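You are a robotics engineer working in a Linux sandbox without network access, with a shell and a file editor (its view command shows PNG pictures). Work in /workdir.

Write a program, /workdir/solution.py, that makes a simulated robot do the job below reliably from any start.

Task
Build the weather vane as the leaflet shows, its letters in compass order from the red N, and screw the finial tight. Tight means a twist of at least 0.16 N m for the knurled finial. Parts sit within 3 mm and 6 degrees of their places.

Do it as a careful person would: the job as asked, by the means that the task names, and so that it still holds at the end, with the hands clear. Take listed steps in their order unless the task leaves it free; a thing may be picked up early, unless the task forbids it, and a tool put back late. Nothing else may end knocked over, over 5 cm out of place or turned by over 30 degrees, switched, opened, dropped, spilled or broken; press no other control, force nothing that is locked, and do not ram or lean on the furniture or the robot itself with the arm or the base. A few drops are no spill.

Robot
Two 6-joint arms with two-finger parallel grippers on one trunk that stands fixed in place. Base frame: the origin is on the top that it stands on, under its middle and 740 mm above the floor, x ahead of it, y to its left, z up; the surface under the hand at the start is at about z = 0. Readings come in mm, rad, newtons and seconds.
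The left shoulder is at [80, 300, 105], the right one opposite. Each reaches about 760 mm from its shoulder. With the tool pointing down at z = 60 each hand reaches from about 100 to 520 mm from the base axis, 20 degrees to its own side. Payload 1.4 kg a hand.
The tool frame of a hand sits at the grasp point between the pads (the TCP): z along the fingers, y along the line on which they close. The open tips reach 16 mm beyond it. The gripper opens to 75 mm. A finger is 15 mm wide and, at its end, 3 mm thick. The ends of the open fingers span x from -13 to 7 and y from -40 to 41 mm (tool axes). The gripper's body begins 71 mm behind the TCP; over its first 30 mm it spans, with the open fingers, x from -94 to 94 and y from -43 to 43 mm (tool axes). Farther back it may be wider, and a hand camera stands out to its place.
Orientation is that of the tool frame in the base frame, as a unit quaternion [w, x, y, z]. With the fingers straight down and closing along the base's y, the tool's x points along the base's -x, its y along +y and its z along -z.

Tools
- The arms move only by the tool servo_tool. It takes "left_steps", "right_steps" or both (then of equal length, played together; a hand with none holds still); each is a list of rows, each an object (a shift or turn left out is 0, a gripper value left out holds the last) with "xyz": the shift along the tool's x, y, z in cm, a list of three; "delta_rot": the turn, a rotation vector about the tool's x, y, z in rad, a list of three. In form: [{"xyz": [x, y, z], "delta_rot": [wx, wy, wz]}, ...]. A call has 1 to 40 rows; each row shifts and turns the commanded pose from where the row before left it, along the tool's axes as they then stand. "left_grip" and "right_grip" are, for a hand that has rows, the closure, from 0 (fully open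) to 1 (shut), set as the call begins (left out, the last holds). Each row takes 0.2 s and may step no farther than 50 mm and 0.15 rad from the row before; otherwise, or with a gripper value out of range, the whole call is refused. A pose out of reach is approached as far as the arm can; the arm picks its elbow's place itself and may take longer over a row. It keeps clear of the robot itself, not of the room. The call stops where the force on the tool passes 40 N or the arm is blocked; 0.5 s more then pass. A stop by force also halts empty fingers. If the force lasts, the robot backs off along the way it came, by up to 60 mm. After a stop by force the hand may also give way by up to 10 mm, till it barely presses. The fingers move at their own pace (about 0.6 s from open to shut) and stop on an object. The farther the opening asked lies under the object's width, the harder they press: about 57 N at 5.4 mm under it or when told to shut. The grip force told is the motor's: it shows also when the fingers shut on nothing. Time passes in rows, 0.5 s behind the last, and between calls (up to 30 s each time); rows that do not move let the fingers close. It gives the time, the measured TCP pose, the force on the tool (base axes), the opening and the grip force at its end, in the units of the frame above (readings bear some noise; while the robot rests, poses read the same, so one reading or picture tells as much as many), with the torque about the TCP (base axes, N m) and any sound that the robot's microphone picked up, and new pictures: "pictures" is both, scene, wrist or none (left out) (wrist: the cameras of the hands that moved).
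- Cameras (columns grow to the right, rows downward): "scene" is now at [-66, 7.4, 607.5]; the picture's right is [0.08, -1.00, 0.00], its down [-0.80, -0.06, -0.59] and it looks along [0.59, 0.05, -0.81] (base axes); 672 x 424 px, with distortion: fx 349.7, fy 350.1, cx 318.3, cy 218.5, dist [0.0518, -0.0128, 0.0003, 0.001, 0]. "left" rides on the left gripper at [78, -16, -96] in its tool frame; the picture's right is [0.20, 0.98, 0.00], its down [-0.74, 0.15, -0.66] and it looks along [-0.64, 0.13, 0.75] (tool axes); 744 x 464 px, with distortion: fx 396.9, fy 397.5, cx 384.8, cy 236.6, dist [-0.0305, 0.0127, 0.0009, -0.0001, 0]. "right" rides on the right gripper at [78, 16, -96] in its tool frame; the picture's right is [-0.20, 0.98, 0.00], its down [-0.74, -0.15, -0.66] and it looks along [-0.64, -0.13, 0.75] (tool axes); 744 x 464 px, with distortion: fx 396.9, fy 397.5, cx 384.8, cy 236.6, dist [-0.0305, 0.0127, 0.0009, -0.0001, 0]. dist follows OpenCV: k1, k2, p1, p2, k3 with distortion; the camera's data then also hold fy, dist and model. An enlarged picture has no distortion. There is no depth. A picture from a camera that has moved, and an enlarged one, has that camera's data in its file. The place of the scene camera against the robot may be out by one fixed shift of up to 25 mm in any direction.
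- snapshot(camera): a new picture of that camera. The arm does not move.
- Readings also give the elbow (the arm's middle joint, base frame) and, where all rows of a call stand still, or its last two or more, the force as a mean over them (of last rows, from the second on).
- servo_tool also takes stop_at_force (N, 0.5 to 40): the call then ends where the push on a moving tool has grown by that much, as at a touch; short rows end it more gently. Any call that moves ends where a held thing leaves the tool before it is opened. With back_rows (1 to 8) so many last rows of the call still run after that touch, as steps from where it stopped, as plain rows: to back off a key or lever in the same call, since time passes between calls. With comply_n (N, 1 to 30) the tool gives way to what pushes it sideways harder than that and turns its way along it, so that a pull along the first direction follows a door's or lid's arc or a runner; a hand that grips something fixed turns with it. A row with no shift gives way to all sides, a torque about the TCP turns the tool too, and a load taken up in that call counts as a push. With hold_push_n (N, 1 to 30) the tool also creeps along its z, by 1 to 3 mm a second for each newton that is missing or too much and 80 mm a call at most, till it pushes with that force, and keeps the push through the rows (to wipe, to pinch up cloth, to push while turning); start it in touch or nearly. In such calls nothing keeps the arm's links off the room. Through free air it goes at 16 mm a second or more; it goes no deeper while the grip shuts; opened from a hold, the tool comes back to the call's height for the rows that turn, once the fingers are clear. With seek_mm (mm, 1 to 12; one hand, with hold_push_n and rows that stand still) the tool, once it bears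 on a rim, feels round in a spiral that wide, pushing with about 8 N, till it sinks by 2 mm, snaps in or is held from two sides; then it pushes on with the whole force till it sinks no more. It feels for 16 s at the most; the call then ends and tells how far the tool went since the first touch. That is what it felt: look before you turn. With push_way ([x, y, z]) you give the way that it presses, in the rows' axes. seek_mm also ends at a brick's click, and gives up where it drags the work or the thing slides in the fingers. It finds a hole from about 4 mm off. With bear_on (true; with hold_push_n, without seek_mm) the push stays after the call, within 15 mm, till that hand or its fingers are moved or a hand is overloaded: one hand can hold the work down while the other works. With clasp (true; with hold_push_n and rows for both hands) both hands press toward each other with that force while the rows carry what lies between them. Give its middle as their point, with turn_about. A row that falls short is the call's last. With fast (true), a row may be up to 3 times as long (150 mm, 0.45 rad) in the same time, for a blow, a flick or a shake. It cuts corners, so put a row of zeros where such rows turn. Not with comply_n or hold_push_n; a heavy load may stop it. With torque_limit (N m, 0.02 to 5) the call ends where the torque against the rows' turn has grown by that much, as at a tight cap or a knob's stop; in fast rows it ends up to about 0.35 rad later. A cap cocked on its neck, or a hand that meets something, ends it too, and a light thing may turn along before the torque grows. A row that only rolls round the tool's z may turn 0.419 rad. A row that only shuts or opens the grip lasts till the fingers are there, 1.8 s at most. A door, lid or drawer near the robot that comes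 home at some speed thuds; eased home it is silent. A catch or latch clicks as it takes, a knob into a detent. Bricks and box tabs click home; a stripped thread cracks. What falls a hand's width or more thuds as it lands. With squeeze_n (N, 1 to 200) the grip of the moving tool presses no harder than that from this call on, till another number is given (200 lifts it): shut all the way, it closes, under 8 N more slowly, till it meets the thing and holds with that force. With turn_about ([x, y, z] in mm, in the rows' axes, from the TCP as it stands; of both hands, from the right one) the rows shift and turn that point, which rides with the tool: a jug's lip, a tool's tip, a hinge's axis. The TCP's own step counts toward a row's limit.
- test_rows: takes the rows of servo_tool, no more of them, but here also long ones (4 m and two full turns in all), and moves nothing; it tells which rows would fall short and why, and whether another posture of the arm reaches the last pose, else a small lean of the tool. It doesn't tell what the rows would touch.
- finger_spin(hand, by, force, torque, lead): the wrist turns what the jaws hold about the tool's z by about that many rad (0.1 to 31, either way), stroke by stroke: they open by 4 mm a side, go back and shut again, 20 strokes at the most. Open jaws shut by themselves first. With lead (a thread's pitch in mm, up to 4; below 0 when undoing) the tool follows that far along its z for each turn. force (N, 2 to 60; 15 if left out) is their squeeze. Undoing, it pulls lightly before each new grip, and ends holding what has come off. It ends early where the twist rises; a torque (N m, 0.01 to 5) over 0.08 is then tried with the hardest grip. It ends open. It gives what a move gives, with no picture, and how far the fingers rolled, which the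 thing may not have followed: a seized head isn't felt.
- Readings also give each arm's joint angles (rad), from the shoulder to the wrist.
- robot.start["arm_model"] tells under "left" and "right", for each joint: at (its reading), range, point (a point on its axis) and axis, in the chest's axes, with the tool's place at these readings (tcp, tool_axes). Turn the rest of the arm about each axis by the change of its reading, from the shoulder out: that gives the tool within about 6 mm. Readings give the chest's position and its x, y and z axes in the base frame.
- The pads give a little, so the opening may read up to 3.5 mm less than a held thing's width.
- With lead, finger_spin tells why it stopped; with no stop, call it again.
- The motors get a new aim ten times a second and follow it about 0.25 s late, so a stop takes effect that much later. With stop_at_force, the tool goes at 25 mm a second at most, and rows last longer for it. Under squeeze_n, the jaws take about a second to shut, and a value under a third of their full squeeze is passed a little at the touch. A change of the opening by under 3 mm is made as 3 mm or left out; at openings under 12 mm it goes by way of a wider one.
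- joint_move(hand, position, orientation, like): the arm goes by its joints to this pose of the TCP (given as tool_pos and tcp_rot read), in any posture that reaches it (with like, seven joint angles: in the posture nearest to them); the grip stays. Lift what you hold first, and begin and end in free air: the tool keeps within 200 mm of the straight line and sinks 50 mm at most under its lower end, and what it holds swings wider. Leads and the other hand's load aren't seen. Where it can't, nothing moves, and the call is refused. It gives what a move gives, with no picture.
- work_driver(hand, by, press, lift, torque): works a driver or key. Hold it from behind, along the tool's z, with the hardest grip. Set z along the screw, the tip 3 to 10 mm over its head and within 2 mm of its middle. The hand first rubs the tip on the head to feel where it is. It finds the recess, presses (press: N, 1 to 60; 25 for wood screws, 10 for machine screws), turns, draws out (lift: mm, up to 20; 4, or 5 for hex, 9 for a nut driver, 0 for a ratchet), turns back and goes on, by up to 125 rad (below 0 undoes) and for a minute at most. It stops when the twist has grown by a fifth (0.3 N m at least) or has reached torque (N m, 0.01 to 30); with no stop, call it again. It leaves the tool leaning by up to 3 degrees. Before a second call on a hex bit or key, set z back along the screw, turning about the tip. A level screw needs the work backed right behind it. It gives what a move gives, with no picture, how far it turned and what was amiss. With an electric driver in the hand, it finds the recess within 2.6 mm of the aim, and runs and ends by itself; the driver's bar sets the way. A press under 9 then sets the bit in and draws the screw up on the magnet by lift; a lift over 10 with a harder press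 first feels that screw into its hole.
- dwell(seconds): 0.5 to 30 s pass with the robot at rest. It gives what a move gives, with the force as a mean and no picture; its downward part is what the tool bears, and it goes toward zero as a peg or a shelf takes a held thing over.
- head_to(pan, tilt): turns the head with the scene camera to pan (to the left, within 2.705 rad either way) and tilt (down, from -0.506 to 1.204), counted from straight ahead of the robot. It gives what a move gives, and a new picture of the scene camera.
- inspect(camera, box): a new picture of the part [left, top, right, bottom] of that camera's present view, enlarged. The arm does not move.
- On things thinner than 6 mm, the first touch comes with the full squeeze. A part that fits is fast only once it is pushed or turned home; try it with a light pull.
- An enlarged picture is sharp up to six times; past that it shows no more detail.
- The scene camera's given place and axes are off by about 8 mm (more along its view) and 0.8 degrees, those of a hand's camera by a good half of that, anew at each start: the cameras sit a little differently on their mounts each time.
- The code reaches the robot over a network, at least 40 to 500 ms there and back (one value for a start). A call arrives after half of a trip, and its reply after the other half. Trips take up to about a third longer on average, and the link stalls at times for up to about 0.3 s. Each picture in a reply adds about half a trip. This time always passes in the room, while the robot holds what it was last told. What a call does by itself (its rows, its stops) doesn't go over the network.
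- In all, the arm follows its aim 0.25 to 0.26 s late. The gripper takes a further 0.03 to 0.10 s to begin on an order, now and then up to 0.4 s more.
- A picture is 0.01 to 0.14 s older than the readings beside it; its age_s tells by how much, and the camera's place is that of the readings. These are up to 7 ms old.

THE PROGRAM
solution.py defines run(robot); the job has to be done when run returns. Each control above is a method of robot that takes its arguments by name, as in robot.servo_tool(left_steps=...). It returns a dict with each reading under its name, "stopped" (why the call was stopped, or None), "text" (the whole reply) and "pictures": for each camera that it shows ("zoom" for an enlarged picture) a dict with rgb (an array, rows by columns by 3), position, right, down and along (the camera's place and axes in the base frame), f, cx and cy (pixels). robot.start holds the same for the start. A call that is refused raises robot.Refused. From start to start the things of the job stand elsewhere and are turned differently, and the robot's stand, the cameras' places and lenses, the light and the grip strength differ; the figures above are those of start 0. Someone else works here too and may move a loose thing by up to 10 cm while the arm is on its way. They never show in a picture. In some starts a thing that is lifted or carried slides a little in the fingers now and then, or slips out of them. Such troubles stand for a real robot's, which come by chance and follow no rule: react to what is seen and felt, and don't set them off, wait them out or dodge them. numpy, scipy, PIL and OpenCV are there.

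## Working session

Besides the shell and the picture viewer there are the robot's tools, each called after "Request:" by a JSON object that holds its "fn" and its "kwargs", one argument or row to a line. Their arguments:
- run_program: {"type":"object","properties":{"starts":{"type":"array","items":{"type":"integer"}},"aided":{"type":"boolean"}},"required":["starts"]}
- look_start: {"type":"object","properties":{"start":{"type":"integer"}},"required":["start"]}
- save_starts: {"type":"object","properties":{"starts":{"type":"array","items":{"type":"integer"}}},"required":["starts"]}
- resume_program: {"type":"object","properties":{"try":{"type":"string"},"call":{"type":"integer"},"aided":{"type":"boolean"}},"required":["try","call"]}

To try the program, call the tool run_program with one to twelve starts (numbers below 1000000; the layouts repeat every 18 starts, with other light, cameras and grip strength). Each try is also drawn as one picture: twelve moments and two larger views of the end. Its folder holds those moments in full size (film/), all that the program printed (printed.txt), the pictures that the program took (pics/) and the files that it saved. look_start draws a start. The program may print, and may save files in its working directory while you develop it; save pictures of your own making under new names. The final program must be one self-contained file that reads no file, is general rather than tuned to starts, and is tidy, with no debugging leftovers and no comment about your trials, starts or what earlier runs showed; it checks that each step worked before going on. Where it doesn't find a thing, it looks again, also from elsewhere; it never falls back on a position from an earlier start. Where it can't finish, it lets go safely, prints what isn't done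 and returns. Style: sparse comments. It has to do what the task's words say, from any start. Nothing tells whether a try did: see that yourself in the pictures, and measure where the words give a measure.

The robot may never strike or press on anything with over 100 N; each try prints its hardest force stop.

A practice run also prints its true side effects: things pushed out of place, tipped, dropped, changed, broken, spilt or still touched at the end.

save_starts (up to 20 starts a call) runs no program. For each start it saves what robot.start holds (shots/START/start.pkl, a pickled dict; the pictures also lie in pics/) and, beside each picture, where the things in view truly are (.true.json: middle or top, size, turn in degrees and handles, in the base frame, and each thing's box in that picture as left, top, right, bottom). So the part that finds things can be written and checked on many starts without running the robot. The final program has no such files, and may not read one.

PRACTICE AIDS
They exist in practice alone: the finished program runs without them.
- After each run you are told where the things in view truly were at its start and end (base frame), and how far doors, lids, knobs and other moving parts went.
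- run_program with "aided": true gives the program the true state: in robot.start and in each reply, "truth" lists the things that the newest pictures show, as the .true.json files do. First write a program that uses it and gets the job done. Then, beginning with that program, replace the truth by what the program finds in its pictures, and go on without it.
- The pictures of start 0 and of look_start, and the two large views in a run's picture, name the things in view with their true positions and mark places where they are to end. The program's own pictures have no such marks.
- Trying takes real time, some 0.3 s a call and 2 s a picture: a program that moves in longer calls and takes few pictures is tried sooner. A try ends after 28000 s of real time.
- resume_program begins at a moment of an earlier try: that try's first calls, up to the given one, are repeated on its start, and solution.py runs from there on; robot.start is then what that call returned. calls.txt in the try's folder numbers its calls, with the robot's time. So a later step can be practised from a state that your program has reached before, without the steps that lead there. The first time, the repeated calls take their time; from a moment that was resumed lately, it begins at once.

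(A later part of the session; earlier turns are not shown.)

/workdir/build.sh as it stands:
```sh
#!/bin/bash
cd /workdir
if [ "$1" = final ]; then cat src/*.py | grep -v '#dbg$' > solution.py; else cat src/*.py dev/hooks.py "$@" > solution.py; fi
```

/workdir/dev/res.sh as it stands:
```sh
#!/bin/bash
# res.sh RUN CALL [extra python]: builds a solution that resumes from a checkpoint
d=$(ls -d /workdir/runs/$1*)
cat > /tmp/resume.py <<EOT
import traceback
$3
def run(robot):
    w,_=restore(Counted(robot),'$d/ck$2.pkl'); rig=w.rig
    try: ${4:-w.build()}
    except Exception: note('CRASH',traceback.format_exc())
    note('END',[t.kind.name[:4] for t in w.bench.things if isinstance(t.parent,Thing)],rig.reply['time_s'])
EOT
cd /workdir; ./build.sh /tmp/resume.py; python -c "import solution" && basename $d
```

Request:
{"fn": "resume_program", "kwargs": {
  "try": "021_start4",
  "call": 1298,
  "aided": true
}}

```text
start 4: the program ran to its end; ended at 2267 s after 77 calls; force stops 0; side effects: none; picture: runs/023_start4/film.png
truly, at the start (base frame, mm): weather vane foot middle [516.0, -132.0, 126.0], turned 170.0 degrees; long sleeve middle [315.0, -174.0, 25.0], turned -97.0 degrees; four-way hub middle [379.0, -200.0, 11.0], turned 179.0 degrees; north letter middle [358.0, 162.0, 44.0], turned 109.0 degrees; east letter middle [237.0, 120.0, 44.0], turned 109.0 degrees; south letter middle [418.0, 183.0, 44.0], turned 109.0 degrees; west letter middle [297.0, 141.0, 44.0], turned 109.0 degrees; long sleeve middle [415.0, -17.0, 25.0], turned 124.0 degrees; three-way hub middle [327.0, -46.0, 11.0], turned 56.0 degrees; wind cup middle [263.0, -431.0, 9.0], turned 73.0 degrees; wind cup middle [207.0, -56.0, 9.0], turned -157.0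 degrees; wind cup middle [572.0, -320.0, 9.0], turned -119.0 degrees; brass sleeve middle [253.0, -213.0, 20.0], turned 79.0 degrees; copper fish pointer middle [453.0, -452.0, 16.0], turned 0.0 degrees; knurled finial middle [172.0, -302.0, 14.0], turned 7.0 degrees; wind cup rack middle [413.0, -373.0, 22.0], turned -89.0 degrees
truly, at the end (base frame, mm): weather vane foot middle [516.0, -132.0, 126.0], turned 170.0 degrees; long sleeve middle [516.0, -133.0, 127.0], turned -16.0 degrees; four-way hub middle [516.0, -132.0, 91.0], turned -39.0 degrees; north letter middle [563.0, -171.0, 114.0], turned -39.0 degrees; east letter middle [477.0, -179.0, 114.0], turned -129.0 degrees; south letter middle [469.0, -94.0, 114.0], turned 141.0 degrees; west letter middle [554.0, -85.0, 114.0], turned 51.0 degrees; long sleeve middle [516.0, -133.0, 55.0], turned 120.0 degrees; three-way hub middle [516.0, -136.0, 163.0], turned -88.0 degrees; wind cup middle [469.0, -100.0, 178.0], turned 152.0 degrees; wind cup middle [512.0, -189.0, 178.0], turned -88.0 degrees; wind cup middle [567.0, -107.0, 178.0], turned 32.0 degrees; brass sleeve middle [516.0, -132.0, 194.0], turned 30.0 degrees; copper fish pointer middle [509.0, -133.0, 227.0], turned 4.0 degrees; knurled finial middle [516.0, -132.0, 263.0], turned -116.0 degrees; letter rack middle [334.0, 133.0, 16.0], turned 109.0 degrees
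```

```bash
cd /workdir; grep -v measure runs/023_start4/log.txt | cut -c1-420
```

```text
0s c1298 i0 post left 0 5.07 151.8
3s c1300 i0 locate right 0.77 6 4 [1.61 1.13]
10s c1311 i5 pick miss [-0.55 0.16 0.52]
14s c1316 i6 finial 1.31 [519.2 -133.2 0] [0.17 0.12 0.25]
17s c1320 i7 finial 1.47 [519.5 -133.2 0] [0.17 0.12 0.61]
21s c1324 i8 finial 1.46 [519.3 -133.2 0] [0.17 0.13 0.6]
22s c1326 i8 T ((170 0) (-109 242))
23s c1327 i8 gripped 0 0.03 39.1 0.1 ((-0.04 -0.06 -0.1) (-7.7 0.2 -6)) -0.09
27s c1328 i8   stroke None ((0.05 -0.05 0.05) (-6 -5.9 -5.8)) -77.7 None
28s c1331 i8   T ((170 0) (-109 242))
30s c1332 i8 gripped 0 0.08 39.1 0 ((-0.03 -0.06 -0.01) (-7.8 -0.4 -5.7)) 0.28
33s c1333 i8   stroke None ((0.04 -0.04 0.08) (-7.1 -5.4 -6.9)) -77.6 None
35s c1336 i8   T ((170 0) (-109 242))
38s c1338 i8 gripped 15 0.05 26.7 15.7 ((-0.01 -0.09 -0.08) (-4 0.9 0.1)) 0.52
40s c1339 i8 time_s: 2179.1
left_tool_pos: [342.0, 152.6, 323.8]
left_tcp_rot: [0.392, 0.41, 0.795, -0.215]
left_ft_force: [0.9, -0.2, -0.7]
left_wrist_torque: [0.02, 0.01, 0.03]
left_gripper_width: 74.8
left_grip_force: 0.0
left_joint angles: [0.257, -0.178, 0.0, 1.37, 1.164, 1.014, -0.461]
left_elbow: [34.1, 306.9, 365.0]
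right_tool_pos: [515.1, -136.0, 259.3]
right_tcp_rot: [0.392, -0.412, 0.796, 0.206]
right_ft_force: [-6.0, -0.1, -2.8]
right_wrist_torque: [0.08, 0.08, -0.05]
right_gripper_width: 26.7
right_grip_force: 15.1
right_joint angles: [0.194, 0.389, 0.0, 1.016, 0.981, 0.988, -0.524]
right_elbow: [178.1, -277.1, 349.0]
right joints allow a turn about the tool's z of: [2.618, -1.396]
chest position: [-0.1, -0.0, 105.1]
chest axes: [[1.0, 0.0, 0.0], [0.0, 1.0, 0.0], [0.0, 0.0, 1.0]]
head pan, tilt: [-0.002, 0.901]
44s c1344 i8   T ((170 0) (-110 242))
48s c1346 i8 gripped 15 0.1 26.8 11 ((-0.08 -0.13 -0.13) (-7.9 -0.1 -0.6)) 0.59
54s c1352 i8   T ((170 0) (-110 242))
58s c1354 i8 gripped 15 0.16 26.7 16 ((-0.07 -0.01 -0.09) (-2.2 0.9 0.1)) 0.44
64s c1360 i8   T ((170 0) (-111 242))
68s c1362 i8 gripped 15 0.22 26.7 15.9 ((-0.03 -0.07 -0.09) (-4.8 0.6 -0.6)) 0.63
79s c1368 i8   T ((170 0) (-116 242))
83s c1370 i8 gripped 15 0.3 27.1 12.5 ((-0.03 -0.11 -0.09) (-5.7 -0.8 0.6)) 0.55
93s c1371 i8   stroke None ((0.03 0.03 0.27) (-6.8 -4.8 -0.9)) -76.2 None
93s c1371 i8 time_s: 2263.2
left_tool_pos: [342.0, 152.6, 323.8]
left_tcp_rot: [0.392, 0.41, 0.795, -0.215]
left_ft_force: [-0.6, 0.6, -0.1]
left_wrist_torque: [0.02, 0.01, 0.0]
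left_gripper_width: 74.8
left_grip_force: 0.1
left_joint angles: [0.257, -0.178, 0.0, 1.37, 1.164, 1.014, -0.461]
left_elbow: [34.1, 306.9, 365.0]
right_tool_pos: [508.8, -129.9, 260.4]
right_tcp_rot: [0.42, 0.158, 0.891, -0.074]
right_ft_force: [-6.8, -4.8, -0.9]
right_wrist_torque: [0.03, 0.03, 0.27]
right_gripper_width: 27.3
right_grip_force: 13.3
right_joint angles: [0.524, 0.478, 0.0, 0.84, 1.161, 2.203, 0.649]
right_elbow: [183.0, -229.0, 338.9]
right joints allow a turn about the tool's z of: [1.396, -2.793]
chest position: [-0.1, -0.0, 105.1]
chest axes: [[1.0, 0.0, 0.0], [0.0, 1.0, 0.0], [0.0, 0.0, 1.0]]
head pan, tilt: [-0.002, 0.901]
95s c1374 i8   T ((170 0) (-116 242))
96s c1375 i8 CHECKPOINT 1375
96s c1375 i8 END (nort west east sout long long four fish bras fini wind thre wind wind) 2267.3
```

```bash
cd /workdir; grep -E "stroke|gripped| T " runs/023_start4/log.txt | cut -c1-300
```

```text
22s c1326 i8 T ((170 0) (-109 242))
23s c1327 i8 gripped 0 0.03 39.1 0.1 ((-0.04 -0.06 -0.1) (-7.7 0.2 -6)) -0.09
27s c1328 i8   stroke None ((0.05 -0.05 0.05) (-6 -5.9 -5.8)) -77.7 None
28s c1331 i8   T ((170 0) (-109 242))
30s c1332 i8 gripped 0 0.08 39.1 0 ((-0.03 -0.06 -0.01) (-7.8 -0.4 -5.7)) 0.28
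33s c1333 i8   stroke None ((0.04 -0.04 0.08) (-7.1 -5.4 -6.9)) -77.6 None
35s c1336 i8   T ((170 0) (-109 242))
38s c1338 i8 gripped 15 0.05 26.7 15.7 ((-0.01 -0.09 -0.08) (-4 0.9 0.1)) 0.52
40s c1339 i8   stroke stopped in row 3 (right hand): the torque grew by the amount asked; the commanded pose is now the measured one ((0.08 0.08 -0.05) (-6 -0.1 -2.8)) -0.55 None
44s c1344 i8   T ((170 0) (-110 242))
48s c1346 i8 gripped 15 0.1 26.8 11 ((-0.08 -0.13 -0.13) (-7.9 -0.1 -0.6)) 0.59
50s c1347 i8   stroke stopped in row 4 (right hand): the torque grew by the amount asked; the commanded pose is now the measured one ((0.02 -0.02 -0.11) (-6.3 0.1 -0.9)) -1.24 None
54s c1352 i8   T ((170 0) (-110 242))
58s c1354 i8 gripped 15 0.16 26.7 16 ((-0.07 -0.01 -0.09) (-2.2 0.9 0.1)) 0.44
60s c1355 i8   stroke stopped in row 4 (right hand): the torque grew by the amount asked; the commanded pose is now the measured one ((0.02 -0.03 0.05) (-3.1 -0.1 -2.4)) -3.04 None
64s c1360 i8   T ((170 0) (-111 242))
68s c1362 i8 gripped 15 0.22 26.7 15.9 ((-0.03 -0.07 -0.09) (-4.8 0.6 -0.6)) 0.63
75s c1363 i8   stroke stopped in row 18 (right hand): the torque grew by the amount asked; the commanded pose is now the measured one ((0.04 0.05 -0.01) (1 0.1 0.2)) -42.7 None
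79s c1368 i8   T ((170 0) (-116 242))
83s c1370 i8 gripped 15 0.3 27.1 12.5 ((-0.03 -0.11 -0.09) (-5.7 -0.8 0.6)) 0.55
93s c1371 i8   stroke None ((0.03 0.03 0.27) (-6.8 -4.8 -0.9)) -76.2 None
95s c1374 i8   T ((170 0) (-116 242))
```

```bash
cd /workdir; sed -i "/self._p=1/d" dev/t_screw.py
dev/res.sh 021 1298 "$(cat dev/t_screw.py)
EXPS=[(30,0.2),(30,0.25),(30,0.3),(40,0.35),(40,0.4),(40,0.5),(57,0.6),(57,0.8),(57,1.2)]" "exp(w)"
```

```text
021_start4
```

Request:
{"fn": "resume_program", "kwargs": {
  "try": "021_start4",
  "call": 1298,
  "aided": true
}}

```text
start 4: the program ran to its end; ended at 2301 s after 97 calls; force stops 0; side effects: none; picture: runs/024_start4/film.png
truly, at the start (base frame, mm): weather vane foot middle [516.0, -132.0, 126.0], turned 170.0 degrees; long sleeve middle [315.0, -174.0, 25.0], turned -97.0 degrees; four-way hub middle [379.0, -200.0, 11.0], turned 179.0 degrees; north letter middle [358.0, 162.0, 44.0], turned 109.0 degrees; east letter middle [237.0, 120.0, 44.0], turned 109.0 degrees; south letter middle [418.0, 183.0, 44.0], turned 109.0 degrees; west letter middle [297.0, 141.0, 44.0], turned 109.0 degrees; long sleeve middle [415.0, -17.0, 25.0], turned 124.0 degrees; three-way hub middle [327.0, -46.0, 11.0], turned 56.0 degrees; wind cup middle [263.0, -431.0, 9.0], turned 73.0 degrees; wind cup middle [207.0, -56.0, 9.0], turned -157.0 degrees; wind cup middle [572.0, -320.0, 9.0], turned -119.0 degrees; brass sleeve middle [253.0, -213.0, 20.0], turned 79.0 degrees; copper fish pointer middle [453.0, -452.0, 16.0], turned 0.0 degrees; knurled finial middle [172.0, -302.0, 14.0], turned 7.0 degrees; wind cup rack middle [413.0, -373.0, 22.0], turned -89.0 degrees
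truly, at the end (base frame, mm): weather vane foot middle [501.0, -122.0, 126.0], turned 126.0 degrees; long sleeve middle [501.0, -122.0, 127.0], turned -50.0 degrees; four-way hub middle [501.0, -121.0, 91.0], turned -73.0 degrees; north letter middle [518.0, -180.0, 114.0], turned -73.0 degrees; east letter middle [443.0, -139.0, 114.0], turned -163.0 degrees; south letter middle [484.0, -63.0, 114.0], turned 107.0 degrees; west letter middle [559.0, -104.0, 114.0], turned 17.0 degrees; long sleeve middle [500.0, -122.0, 55.0], turned 78.0 degrees; three-way hub middle [499.0, -125.0, 163.0], turned -122.0 degrees; wind cup middle [480.0, -69.0, 178.0], turned 118.0 degrees; wind cup middle [466.0, -167.0, 178.0], turned -122.0 degrees; wind cup middle [558.0, -129.0, 178.0], turned -2.0 degrees; brass sleeve middle [501.0, -122.0, 194.0], turned -4.0 degrees; copper fish pointer middle [495.0, -118.0, 227.0], turned -26.0 degrees; knurled finial middle [501.0, -122.0, 263.0], turned -161.0 degrees; letter rack middle [334.0, 133.0, 16.0], turned 109.0 degrees
```

```bash
cd /workdir; grep -E "stroke|gripped| T |CRASH|miss" runs/024_start4/log.txt | sed 's/the torque grew.*measured one/TQ/' | cut -c1-300
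```

```text
12s c1311 i5 pick miss [-1.52 0.79 -1.17]
25s c1326 i8 T ((170 0) (-109 242))
28s c1328 i8 gripped 30 0.2 26.7 29.6 ((-0.08 -0.01 -0.16) (-5.9 0 -0.5)) 0.38
30s c1329 i8   stroke stopped in row 4 (right hand): TQ ((0.11 -0.04 -0.29) (-7.2 0.4 -2.4)) -1.77 None
34s c1334 i8   T ((170 0) (-111 242))
38s c1336 i8 gripped 30 0.25 26.8 29 ((-0.08 -0.24 -0.28) (-9.4 0.6 -0.9)) 0.8
42s c1337 i8   stroke stopped in row 9 (right hand): TQ ((0.04 -0.02 -0.27) (-6.7 0.3 0)) -12.3 None
47s c1342 i8   T ((170 0) (-117 242))
51s c1344 i8 gripped 30 0.3 27.1 28.9 ((-0.07 -0.12 -0.14) (-5.7 1.5 0)) 0.66
53s c1345 i8   stroke stopped in row 8 (right hand): TQ ((0.12 0.09 0) (-2.9 -0.2 0.5)) -12.2 None
57s c1350 i8   T ((170 0) (-117 242))
61s c1352 i8 gripped 40 0.35 27.1 34.5 ((-0.03 -0.05 -0.08) (-6.1 0.5 -0.3)) 0.76
64s c1353 i8   stroke stopped in row 8 (right hand): TQ ((0.07 0.09 0) (-3.5 -0.1 0.4)) -11.9 None
68s c1358 i8   T ((170 0) (-117 242))
71s c1360 i8 gripped 40 0.4 27.1 35.4 ((-0.1 -0.28 -0.25) (-8.7 1.2 -0.4)) 0.65
74s c1361 i8   stroke stopped in row 8 (right hand): TQ ((0.17 0.21 0.07) (-5 -0.7 -0.2)) -11.8 None
78s c1366 i8   T ((170 0) (-117 242))
82s c1368 i8 gripped 40 0.5 27.1 34.8 ((-0.09 -0.27 -0.28) (-8.3 1 -0.4)) 0.92
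92s c1369 i8   stroke stopped in row 32 (right hand): the held thing left the tool; the commanded pose is now the measured one ((0.02 -0.01 0.01) (0.2 0.3 0.7)) -74.7 None
95s c1374 i8   T ((170 0) (-117 242))
98s c1376 i8 gripped 57 0.6 26.8 60.6 ((-0.11 -0.17 -0.27) (-7.8 1.1 -0.6)) 0.59
103s c1377 i8   stroke stopped in row 11 (right hand): TQ ((-0.03 -0.09 -0.4) (-6.8 -0.8 1.1)) -18 None
107s c1382 i8   T ((163 0) (-123 242))
111s c1384 i8 gripped 57 0.8 27.1 60.2 ((-0.09 -0.19 -0.06) (-8 0.7 0.3)) 1.02
126s c1385 i8   stroke None ((0.26 0.1 0.69) (-6.7 -5.8 -0.1)) -74.6 None
127s c1388 i8   T ((138 0) (-148 242))
132s c1390 i8 gripped 57 1.2 27.1 59.7 ((-0.09 -0.3 -0.07) (-9.8 1.3 -0.3)) 2.84
142s c1391 i8   stroke None ((0.14 -0.03 0.5) (-7.2 -4.3 1.4)) -74.8 None
144s c1394 i8   T ((126 0) (-161 242))
```

```bash
cd /workdir; head -5 runs/016_start4/calls.txt | cut -c1-200; awk '{print $2,$3,$4}' runs/016_start4/calls.txt | tr -d '0-9.' | sort | uniq -c | sort -rn | head; tail -2 runs/016_start4/calls.txt | cut -c1-200; grep -E "PLAN|TROUBLE|END|CHECK" runs/016_start4/log.txt | grep -v CHECK| cut -c1-120; nproc; free -g
```

```text
1 2.3 s servo_tool
2 3.2 s joint_move
3 5.3 s servo_tool
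4 6.6 s servo_tool
5 6.8 s inspect
    702  s inspect
    342  s servo_tool
      2  s joint_move
      1  s head_to
1046 1410.7 s inspect
1047 1411.0 s inspect
48s c30 i1 PLAN long sleeve right slide 7.39 18 0 0
123s c93 i19 PLAN long sleeve right lay 12.8 18 0 0
148s c117 i27 PLAN four-way hub right slide 9.46 14.6 0 0
222s c182 i45 PLAN east letter left peg 1.16 6 0 0
258s c221 i57 TROUBLE the east letter is not seen on the vane
274s c238 i58 PLAN north letter left peg 5 6 0 -75
296s c254 i63 PLAN north letter left peg 1.43 6 0 0
352s c305 i78 PLAN west letter left peg 5.12 6 0 -90
381s c327 i84 PLAN west letter left peg 1.24 6 0 0
439s c382 i100 PLAN south letter left peg 5.29 6 0 -90
462s c401 i106 PLAN south letter left peg 4.27 6 0 -45
480s c419 i112 PLAN south letter left peg 1.33 6 0 0
525s c464 i125 PLAN long sleeve right slide 2.94 18 13.8 0
582s c519 i141 PLAN three-way hub right slide 5.47 14.6 0 0
675s c589 i165 PLAN wind cup left peg 7.8 6 0 0
718s c636 i179 TROUBLE the wind cup is not seen on the vane
734s c653 i180 PLAN wind cup right peg 10.9 6 0 -90
756s c669 i185 PLAN wind cup right peg 8.11 6 0 0
813s c723 i201 PLAN wind cup right peg 12.5 6 0 -135
836s c739 i206 PLAN wind cup right peg 11.2 6 0 -90
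862s c752 i210 PLAN wind cup right peg 10.9 6 0 -60
890s c767 i215 PLAN wind cup right peg 11.1 6 0 -60
917s c782 i220 PLAN wind cup right peg 10.6 6 0 -60
928s c790 i223 TROUBLE the three-way hub is not where it was
940s c806 i224 PLAN wind cup right peg 11.8 6 0 -105
966s c825 i230 PLAN wind cup right peg 9.77 6 0 0
1018s c876 i245 PLAN brass sleeve right slide 2.87 18 0 0
1096s c935 i264 PLAN fish pointer right slide 6.82 20 0 0
1208s c1047 i294 TROUBLE the fish pointer does not go in
1208s c1047 i294 END (nort west east sout long long four bras wind thre wind wind) 1410.1
2
               total        used        free      shared  buff/cache   available
Mem:               3           0           3           0           0           3
Swap:              0           0           0
```

```bash
cd /workdir; cat src/j_look.py src/h_bench.py
```

```text
# ---------------------------------------------------------------- moving about and looking

NEW_POSE, NEAR_POSE, AT_REST = (6, 6, 6, 3, 3, 3), (2, 2, 2, 0.8, 0.8, 0.8), (1.4, 1.4, 1.4, 0.5, 0.5, 0.5)


class Observer:
    def __init__(self, rig, bench):
        self.rig, self.bench, self.arms = rig, bench, rig.arms

    def travel(self, arm, goal, opening=None, clear=True):
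        """Takes an arm to a posture; the other arm is parked first if it is in the way."""
        bench, width, load = self.bench, opening or arm.opening, arm.load()
        shared, alone = (bench.obstacles(arm, alone=a).of_arm(arm.hand, goal[None], width, load)[0] for a in (False, True))
        if alone < -2 or joint_margin(goal - arm.error(goal)) < 0.01:
            raise Trouble(f'the {arm.hand} arm has no room where it has to go')
        path = find_path(arm.hand, arm.q, goal, bench.obstacles(arm), width, load) if shared >= min(alone, 15) else None
        if path is None and clear:
            self.park(self.arms[OTHER[arm.hand]], False)
            return self.travel(arm, goal, opening, False)
        if path is None:
            raise Trouble(f'the {arm.hand} arm finds no free way')
        arm.follow(path[1:], 170, learn=0.5, **arm.jaws(opening))

    def park(self, arm, clear=True):
        if norm(arm.q - PARK[arm.hand]) > 0.15:
            self.travel(arm, PARK[arm.hand], clear=clear)

    def calibrate_camera(self, arm):
        """Finds where a hand's camera sits against its fingers."""
        pairs = []
        for opening in (25, OPEN):
            arm.grip(opening)
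            tips = [(x, y * (opening / 2 + 8), z) for x in (-25, 7) for y in (-1, 1) for z in (-20, 16)]
            view = self.rig.look(arm.hand, apply(arm.frame.T, tips), 10)
            view.blockers = []
            pairs += [(view, Frame(finger.T, arm.frame, solid=finger.solid)) for finger in arm.fingers]
        fit = Fit([], [], search=10, pairs=pairs, loose={arm.mount: (4, 4, 4, 0.4, 0.4, 0.4)})
        note('mount', arm.hand, fit.support(), arm.mount.T[:3, 3])  #dbg

    def locate(self, arm):
        """Finds a hand's true pose from the known things that its camera sees; gives the view and those things."""
        view = self.rig.enlarge(arm.hand, vec(0, 0), self.rig.size(arm.hand))
        eye, start = view.frame.world(), arm.frame.T
        near = [t for t in self.bench.things if t.kind is not LEAFLET and all(t is not a.held for a in self.arms.values())
                and view.inside(view.project(t.middle()), -60) and norm(t.middle() - eye[:3, 3]) < 600]
        best = 0, start, []
        for roll in (0, -3.5, 3.5) if near else ():
            arm.frame.T = turning(rot(eye[:3, 2] * roll * DEG), start[:3, 3]) @ start
            arm.frame.expect(start, NEW_POSE)
            fit = Fit([view], near, search=32, reaches=(7, 5, 3.5, 2.5, 1.8), most=110, others=[arm.held] * bool(arm.held))
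            sure = [t for t in near if fit.support(t) > 0.5]
            if sum(map(fit.seen, sure)) > 150 and (len(sure) > 1 or apart(start, arm.frame.T)[0] < 9):
                best = max(best, (fit.support(), arm.frame.T, sure), key=lambda b: b[0])
            if best[0] > 0.6:
                break
        note('locate', arm.hand, best[0], len(near), len(best[2]), vec(*apart(start, best[1])) / (1, DEG))  #dbg
        arm.frame.T = best[1] if best[0] > 0.4 else start
        show('locate', [view], near)  #dbg
        if best[0] > 0.4:
            arm.learn()
        arm.update()
        return view, best[2] if best[0] > 0.4 else []

    def views_of(self, arms, P, spare):
        return [self.rig.look(camera, P, spare) for camera in ['scene'] + [arm.hand for arm in arms]]

    def measure(self, arms, views, bodies, loose, search=3.0, context=()):
        """Fits bodies and hands to views from the scene camera and the cameras of some arms, the working one first."""
        dump(self, arms, views, bodies, loose, search, context)  #dbg
        pairs = list(context) + [(view, body) for view in views for body in bodies]
        pairs += [(view, finger) for view in views for finger in arms[0].fingers if view.frame is not arms[0].mount]
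        others = [t for t in self.bench.things if t not in bodies and norm(t.middle() - bodies[0].middle()) < t.solid.radius + 130]
        loose = {**{arm.frame: AT_REST for arm in arms}, arms[0].frame: NEAR_POSE, **loose}
        fit = Fit([], bodies, search, (3.5, 2.5, 1.6, 1.0, 0.7) if search > 4 else (2.0, 1.3, 0.9, 0.7), 240, pairs, others, loose)
        note('measure', [(b.kind.name[:6], [f'{fit.support(b, v):.2f}/{fit.seen(b, v):.0f}' for v in views]) for b in bodies],  #dbg
             [np.r_[f.T[:3, 3] - T[:3, 3], apart(f.T, T)[1] / DEG] for f, T in fit.before.items()])  #dbg
        show('measure', views, bodies + arms[0].fingers)  #dbg
        return fit

    def posts(self, arm, target, distances, rises):
        """Postures, the present one first, from which a hand's camera would face a point; the camera's poses; their costs."""
        distance, azimuth, rise = grid(distances, np.arange(-1.6, 1.61, 0.2) + heading(target - BASE[arm.hand]), vec(*rises) * DEG)
        R = tool_rot(azimuth, 62 * DEG - rise)
        sight = (rz(azimuth) @ ry(rise))[..., 0]
        Q = ik(arm.hand, pose(target - sight * distance[:, None] - R @ arm.mount.T[:3, 3], R))
        Q = np.vstack([arm.q, Q[joint_margin(Q) > 0.2]])
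        eyes = fk(arm.hand, Q) @ arm.mount.T
        ray = target - eyes[:, :3, 3]
        fit = (unit(ray) * (fk(arm.hand, Q)[:, :3, :3] @ ry(-28 * DEG) @ EZ)).sum(1) > 0.992
        obstacles = self.bench.obstacles(arm, alone=True, extra=self.bench.swept([CUP, FISH, *LETTERS]))
        fit[fit] = obstacles.of_arm(arm.hand, Q[fit], OPEN) > 24
        cost = np.linalg.norm(ray, axis=1) / 250 + 2 * (unit(ray) @ unit(target - self.rig.scene.world()[:3, 3])) ** 2
        return Q, eyes[:, :3, 3], np.where(fit, cost, np.inf)

    def hidden_share(self, eyes, P, blockers):
        """For each eye, the share of some points that is hidden by solids at their poses."""
        shares = np.zeros(len(eyes))
        for k, eye in enumerate(eyes):
            shares[k] = np.any([solid.hides(apply(inv(T), eye), apply(inv(T), P), grow=1) for solid, T in blockers] + [0 * P[:, 0]], 0).mean()
        return shares

    def look_out(self, P, distances, part=None):
        """Takes a free hand to where its camera sees some points well; gives the arm and its view of the table."""
        options, target = [], P.mean(0)
        blockers = [(t.solid, t.world()) for t in self.bench.things if t is not part and norm(t.middle() - target) < t.solid.radius + 120]
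        for arm in [a for a in self.arms.values() if a.held is None]:
            Q, eyes, cost = self.posts(arm, target, distances, (30, 42, 54, 66))
            live = np.argsort(cost)[:min(50, np.isfinite(cost).sum())]
            cost[live] += 5 * self.hidden_share(eyes[live], P, blockers)
            if part and part.kind is FISH:
                cost[live] += 4 - 4 * abs(unit(eyes[live] - target) @ part.T[:3, 1])
            options += [(cost[k], arm, Q[k]) for k in live]
        if not options:
            return None, None
        _, arm, q = min(options, key=lambda o: o[0])
        self.travel(arm, q, OPEN)
        return arm, Sight(self.locate(arm)[0], self.bench.wall)

    def examine(self, part):
        """Looks at a loose part from close by and takes the pose that fits this and the scene camera's picture best."""
        bench, kind = self.bench, part.kind
        part.checked = True
        arm, close = self.look_out(apply(part.T, core_of(kind)[::3]), (180, 220, 270, 330), part)
        if arm is None:
            return
        others = [t for t in bench.things if t is not part and norm(t.middle() - part.middle()) < t.solid.radius + 160]
        sights, starts = [close, bench.sight][:2 - part.disturbed], [part.T]
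        frees = [sight.free(kind.colour, others, BASES) for sight in sights]
        for sight, free in zip(sights, frees):
            around = free & sight.mask(np.r_[part.middle(), kind.solid.radius / 2 + 20][None])
            for seed in sight.seeds(around, 8.0, 1):
                starts += [t.T for leaning in (False, True) for _, t in sight.best(kind, seed, free, others, leaning)[:3]]
        found = []
        for T in starts:
            thing = Thing(kind, T)
            fit = Fit([s.view for s in sights], [thing], 14, WIDE_REACHES[1:], 200, others=others, loose={thing: (10, 10, 8, 10, 10, 10), arm.frame: AT_REST})
            ratings = []
            for sight, free, outline in zip(sights, frees, fit.outlines):
                thing.quality = sight.quality(outline, others)
                ratings.append(sight.rate(thing, free, others))
            found.append((np.average(ratings, weights=(2, 1)[:len(sights)]), thing.T, arm.frame.T))
            fit.undo()
        part.quality, T, arm.frame.T = max(found, key=lambda f: f[0])
        note('examine', kind.name, [f[0] for f in found], vec(*apart(part.T, T)) / (1, DEG), T[:3, 3], T[2, :3])  #dbg
        part.T = T
        show('examine', [s.view for s in sights], [part])  #dbg
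        if part.quality < 0.4:
            bench.things.remove(part)
            raise Trouble(f'the {kind.name} is not where it was seen')
        arm.learn()
        if kind is FISH:
            self.right_way_up(arm, part)

    def right_way_up(self, arm, fish):
        """The fish's eye is above its middle line."""
        view = self.rig.look(arm.hand, apply(fish.T, [(x, 0, z) for x in (-70, -20) for z in (-5, 31)]), 6)
        flipped = fish.T @ pose((0, 0, 26), rx(PI))
        patch = np.stack(grid(np.arange(-8, 8.1, 0.5), [0], np.arange(-5, 5.1, 0.5)), 1) + (-36, 0, 13)
        u = view.project(apply(fish.T, patch)).astype(np.float32)
        light = cv2.remap(view.smooth[..., 0], u[:, :1], u[:, 1:], cv2.INTER_LINEAR)[:, 0]
        dark = light < 0.6 * np.median(light)
        note('eye', dark.sum(), patch[dark].mean(0) if dark.any() else '')  #dbg
        show('eye', [view], [fish])  #dbg
        if dark.sum() > 6 and patch[dark, 2].mean() < 12:
            fish.T = flipped

    def look_around(self, kinds):
        """Searches the table with the hands' cameras till a thing of one of these kinds is known."""
        bench = self.bench
        behind = bench.sight.view.on_level(bench.sight.view.project(apply(bench.foot.T, (0, 0, 100))), 0)
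        for spot in [behind, bench.foot.T[:3, 3]] + [vec(x, y, 0) for x in (480, 230) for y in (0, 260, -260, 450, -450)]:
            if any(t.kind in kinds for t in bench.on(None)):
                return
            arm, sight = self.look_out(spot + ring(50, 5, 8), (280, 340, 400))
            if arm:
                known = list(bench.things)
                bench.hunt(sight, BASES)
                for thing in bench.things:
                    thing.disturbed |= thing not in known
                show('around', [sight.view], bench.things)  #dbg


# ---------------------------------------------------------------- what is known about the table

PARK = {hand: vec(1.75 * s, 0.1, 1.15, 1.35, 0, 0) for hand, s in SIDE.items()}
BASES = np.vstack([POLE[:2]] + [beads(BASE[hand] + (0, s * y, 0), BASE[hand] + (0, s * y, z), r)
                                for hand, s in SIDE.items() for y, z, r in ((-70, 1, 48), (0, 160, 62), (60, 260, 70))])
STANDING_KINDS = HUB3, HUB4, LONG_SLEEVE, BRASS_SLEEVE, LETTER_RACK, CUP_RACK
FAMILIES = [HUB4, LONG_SLEEVE, LONG_SLEEVE], [FISH], [FINIAL, BRASS_SLEEVE, *LETTERS[1:]], LETTERS[:1], [HUB3, CUP, CUP, CUP]
SHIFTING, SEATED = (1.5, 1.5, 0.01, 0.01, 0.01, 0.01), (0.3, 0.3, 0.5, 1.2, 1.2, 4)


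class Bench:
    def __init__(self, rig):
        self.rig, self.things, self.foot, self.wall, self.sight = rig, [], Thing(FOOT, pose()), 700.0, None

    def on(self, host):
        return sorted((t for t in self.things if t.parent is host), key=lambda t: t.T[2, 3])

    def obstacles(self, arm, without=(), alone=False, extra=()):
        """What an arm has to keep clear of; alone takes the other arm to be out of the way."""
        other = self.rig.arms[OTHER[arm.hand]]
        big = [POLE, beads(BASE[other.hand], BASE[other.hand] + 130 * EZ, 25)] + [other.balls()] * (not alone)
        return Obstacles(np.vstack([t.balls() for t in self.things if t not in without and not (t is arm.held and t.parent)] + list(extra)), np.vstack(big), self.wall)

    def swept(self, kinds):
        """Balls that cover wherever the mounted parts of some kinds may swing to."""
        parts = [t for t in self.things if t.kind in kinds and self.foot in t.chain()]
        rings = {(round(norm(ball[:2] - self.foot.T[:2, 3]) / 6) * 6, round(ball[2] / 6) * 6) for t in parts for ball in t.balls()}
        return [np.c_[ring(r, z, r // 2 + 3) + self.foot.T[:3, 3], np.full(r // 2 + 3, 6)] for r, z in rings]

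    def table_view(self):
        rig = self.rig
        u = np.clip(rig.pixels('scene', np.array([(x, y, 0) for x in (50, 730) for y in (-560, 560)])), 0, rig.size('scene'))
        low, high = u.min(0), u.max(0)
        half = rig.size('scene') / 2 * rig.lenses['scene']['f'] / 1100
        counts = np.ceil((high - low - 12) / (2 * half - 12)).astype(int)
        return stitch([rig.enlarge('scene', vec(x, y), half) for x, y in zip(*grid(*map(np.linspace, low + half, high - half, counts)))])

    def missing(self, kinds):
        kinds = list(kinds)
        for thing in self.things:
            if thing.kind in kinds:
                kinds.remove(thing.kind)
        return kinds

    def hunt(self, sight, hidden):
        for leaning, least in ((False, 0.66), (True, 0.45)):
            for kinds in FAMILIES:
                self.things += sight.hunt(self.missing(kinds), self.things, hidden, leaning, least)

    def find_foot(self, sight):
        view, foot = sight.view, self.foot
        for seed in sight.seeds(sight.colours['green'] & (sight.table > 0) & ~sight.mask(self.leaflet_balls()), 30, 1):
            foot.T = pose(view.on_level(seed, 12) * (1, 1, 0))
            Fit([sight.silhouettes('green')], [foot], search=25, reaches=WIDE_REACHES, loose={foot: (30, 30, 20, 1.2, 1.2, 1)})
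            foot.quality = Fit([view], [foot], reaches=(2.5, 1.5, 1), loose={foot: (9, 9, 9, 1.2, 1.2, 1)}).support()

    def leaflet_balls(self):
        return np.vstack([BASES] + [t.balls() for t in self.things if t.kind is LEAFLET])

    def survey(self):
        whole = self.rig.enlarge('scene', vec(0, 0), self.rig.size('scene'))
        view = self.table_view()
        keep_survey(whole, view)  #dbg
        self.interpret(whole, view)

    def interpret(self, whole, view):
        """Finds everything on the table, and corrects the scene camera by it."""
        self.things = [self.foot]
        self.find_foot(Sight(view, 760))
        calibrate_scene(view, [self.foot], 45)
        self.wall = find_wall(whole)
        self.sight = Sight(view, self.wall)
        self.things.append(find_leaflet(whole, self.wall))
        self.things += find_racks(self.sight, self.things, BASES, LETTERS)
        self.hunt(self.sight, BASES)
        flat = [t for t in self.things if t is self.foot or t.kind in STANDING_KINDS and t.T[2, 2] > 0.999 and t.quality > 0.55]
        pixels = {t: view.project(t.middle()) for t in self.things if t not in flat}
        calibrate_scene(view, flat, 4)
        for thing, u in pixels.items():
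            thing.T = shifted(thing.T, view.on_level(u, thing.middle()[2]) - thing.middle())
        for thing in flat:
            thing.T = pose(thing.T[:3, 3] * (1, 1, 0), rz(heading(thing.T[:3, 0])))
        for thing in self.things:
            thing.checked = thing in flat or thing.kind in LETTERS
        show('survey', [view], self.things)  #dbg

    def review(self):
        """Checks what is known against new pictures, forgets what has gone, and hunts for what is missing."""
        view, foot = self.table_view(), self.foot
        self.sight = sight = Sight(view, self.wall)
        if sight.fill(foot, self.things[1:]) < 0.8 or Fit([view], [foot], reaches=(2, 1.2), others=self.things, loose={foot: SHIFTING}).support() < 0.5:
            self.find_foot(sight)
            foot.T = pose(view.on_level(view.project(foot.T[:3, 3]), 0))
            Fit([view], [foot], reaches=(3, 2, 1.2), others=self.things, loose={foot: SHIFTING})
        close = self.rig.look('scene', apply(foot.T, np.vstack([ring(110, z, 8) for z in (80, 260)])), 10)
        for part in self.on(foot):
            if part.kind in (HUB3, HUB4, FISH):
                self.find_turn(part, [close], PI)
        for thing in [t for t in self.things[2:] if t.parent is None or isinstance(t.parent, Thing) and not t.checked]:
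            others = [t for t in self.things if t is not thing and norm(t.middle() - thing.middle()) < 400]
            fit = Fit([close if thing.parent else view], [thing], 4, (2.5, 1.8, 1.2), 200, others=others, loose={thing: (2, 2, 0.5, 1, 1, 2)})
            shown = fit.seen() > 0.35 * fit.outlines[0].whole
            note('review', thing.kind.name, fit.support(), shown, sight.fill(thing, others))  #dbg
            if shown and (fit.support() < 0.42 or not thing.parent and sight.fill(thing, others) < 0.25):
                self.things.remove(thing)
            elif thing.parent:
                thing.checked = True
            elif shown:
                thing.disturbed = False
            fit.undo()
        if sum(t.kind.colour == 'wood' for t in self.things) < 2:
            self.things = [t for t in self.things if t.kind.colour != 'wood']
            self.things += find_racks(sight, self.things, BASES, self.missing(LETTERS))
        for rack in [t for t in self.things if t.kind is LETTER_RACK]:
            self.things += letters_in(sight, rack.T, self.missing(LETTERS))
        self.hunt(sight, BASES)
        show('review', [view], self.things)  #dbg

    def mounted(self, part):
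        """A part of the vane with what bears it, and how far a fit may move each of them."""
        bodies = part.chain()
        for ring_part in bodies[-2:-1]:
            if ring_part.kind is not FINIAL:
                ring_part.T = pose(SEATS[self.on(self.foot).index(ring_part)] * EZ, rz(heading(ring_part.T[:3, 0])))
        return bodies, {body: SHIFTING if body is self.foot else SEATED for body in bodies}

    def find_turn(self, part, views, span):
        """Finds how a part, with what it carries, is turned on the mast; the views may be a little off."""
        start, bodies = part.T, [part] + self.on(part)
        fixed = [t for t in self.things if self.foot in t.chain() and t not in bodies]
        angles = np.arange(-span, span + 0.01, 0.04)
        scores = np.zeros(len(angles))
        for view in views:
            mm = norm(part.middle() - view.frame.world()[:3, 3]) / view.f
            scale, reach = max(1, round(0.9 / mm)), 2 if view.frame is self.rig.scene else 6
            red = np.log(view.smooth[..., 0] + 8) - np.log(view.smooth[..., 1] + 8) > 0.8
            round_parts = [Outline(view, t, fixed + bodies, 90) for t in fixed if t is self.foot or t.kind in ROUND]
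            frame = sum(o.scores(scale, reach) for o in round_parts)
            for k, angle in enumerate(angles):
                part.T = start @ pose(R=rz(angle))
                outlines = [Outline(view, body, fixed + bodies, 90, body is part) for body in bodies]
                total = frame + sum(o.scores(scale, reach) for o in outlines)
                scores[k] += total.max() - frame.max() - 0.16 * sum(o.weight.sum() for o in outlines)
                for o in [o for o in outlines if o.body.kind.colour == 'red']:
                    u = np.clip(view.project(o.body.balls()[:, :3]), 0, view.size - 1).astype(int)
                    scores[k] += 0.3 * o.weight.sum() * red[u[:, 1], u[:, 0]].mean()
            part.T = start
        best = angles[np.argmax(scores - 0.04 * np.ptp(scores) * abs(angles))]
        part.T = start @ pose(R=rz(best))
        note('turn', part.kind.name, best / DEG, max(scores), np.median(scores))  #dbg
```

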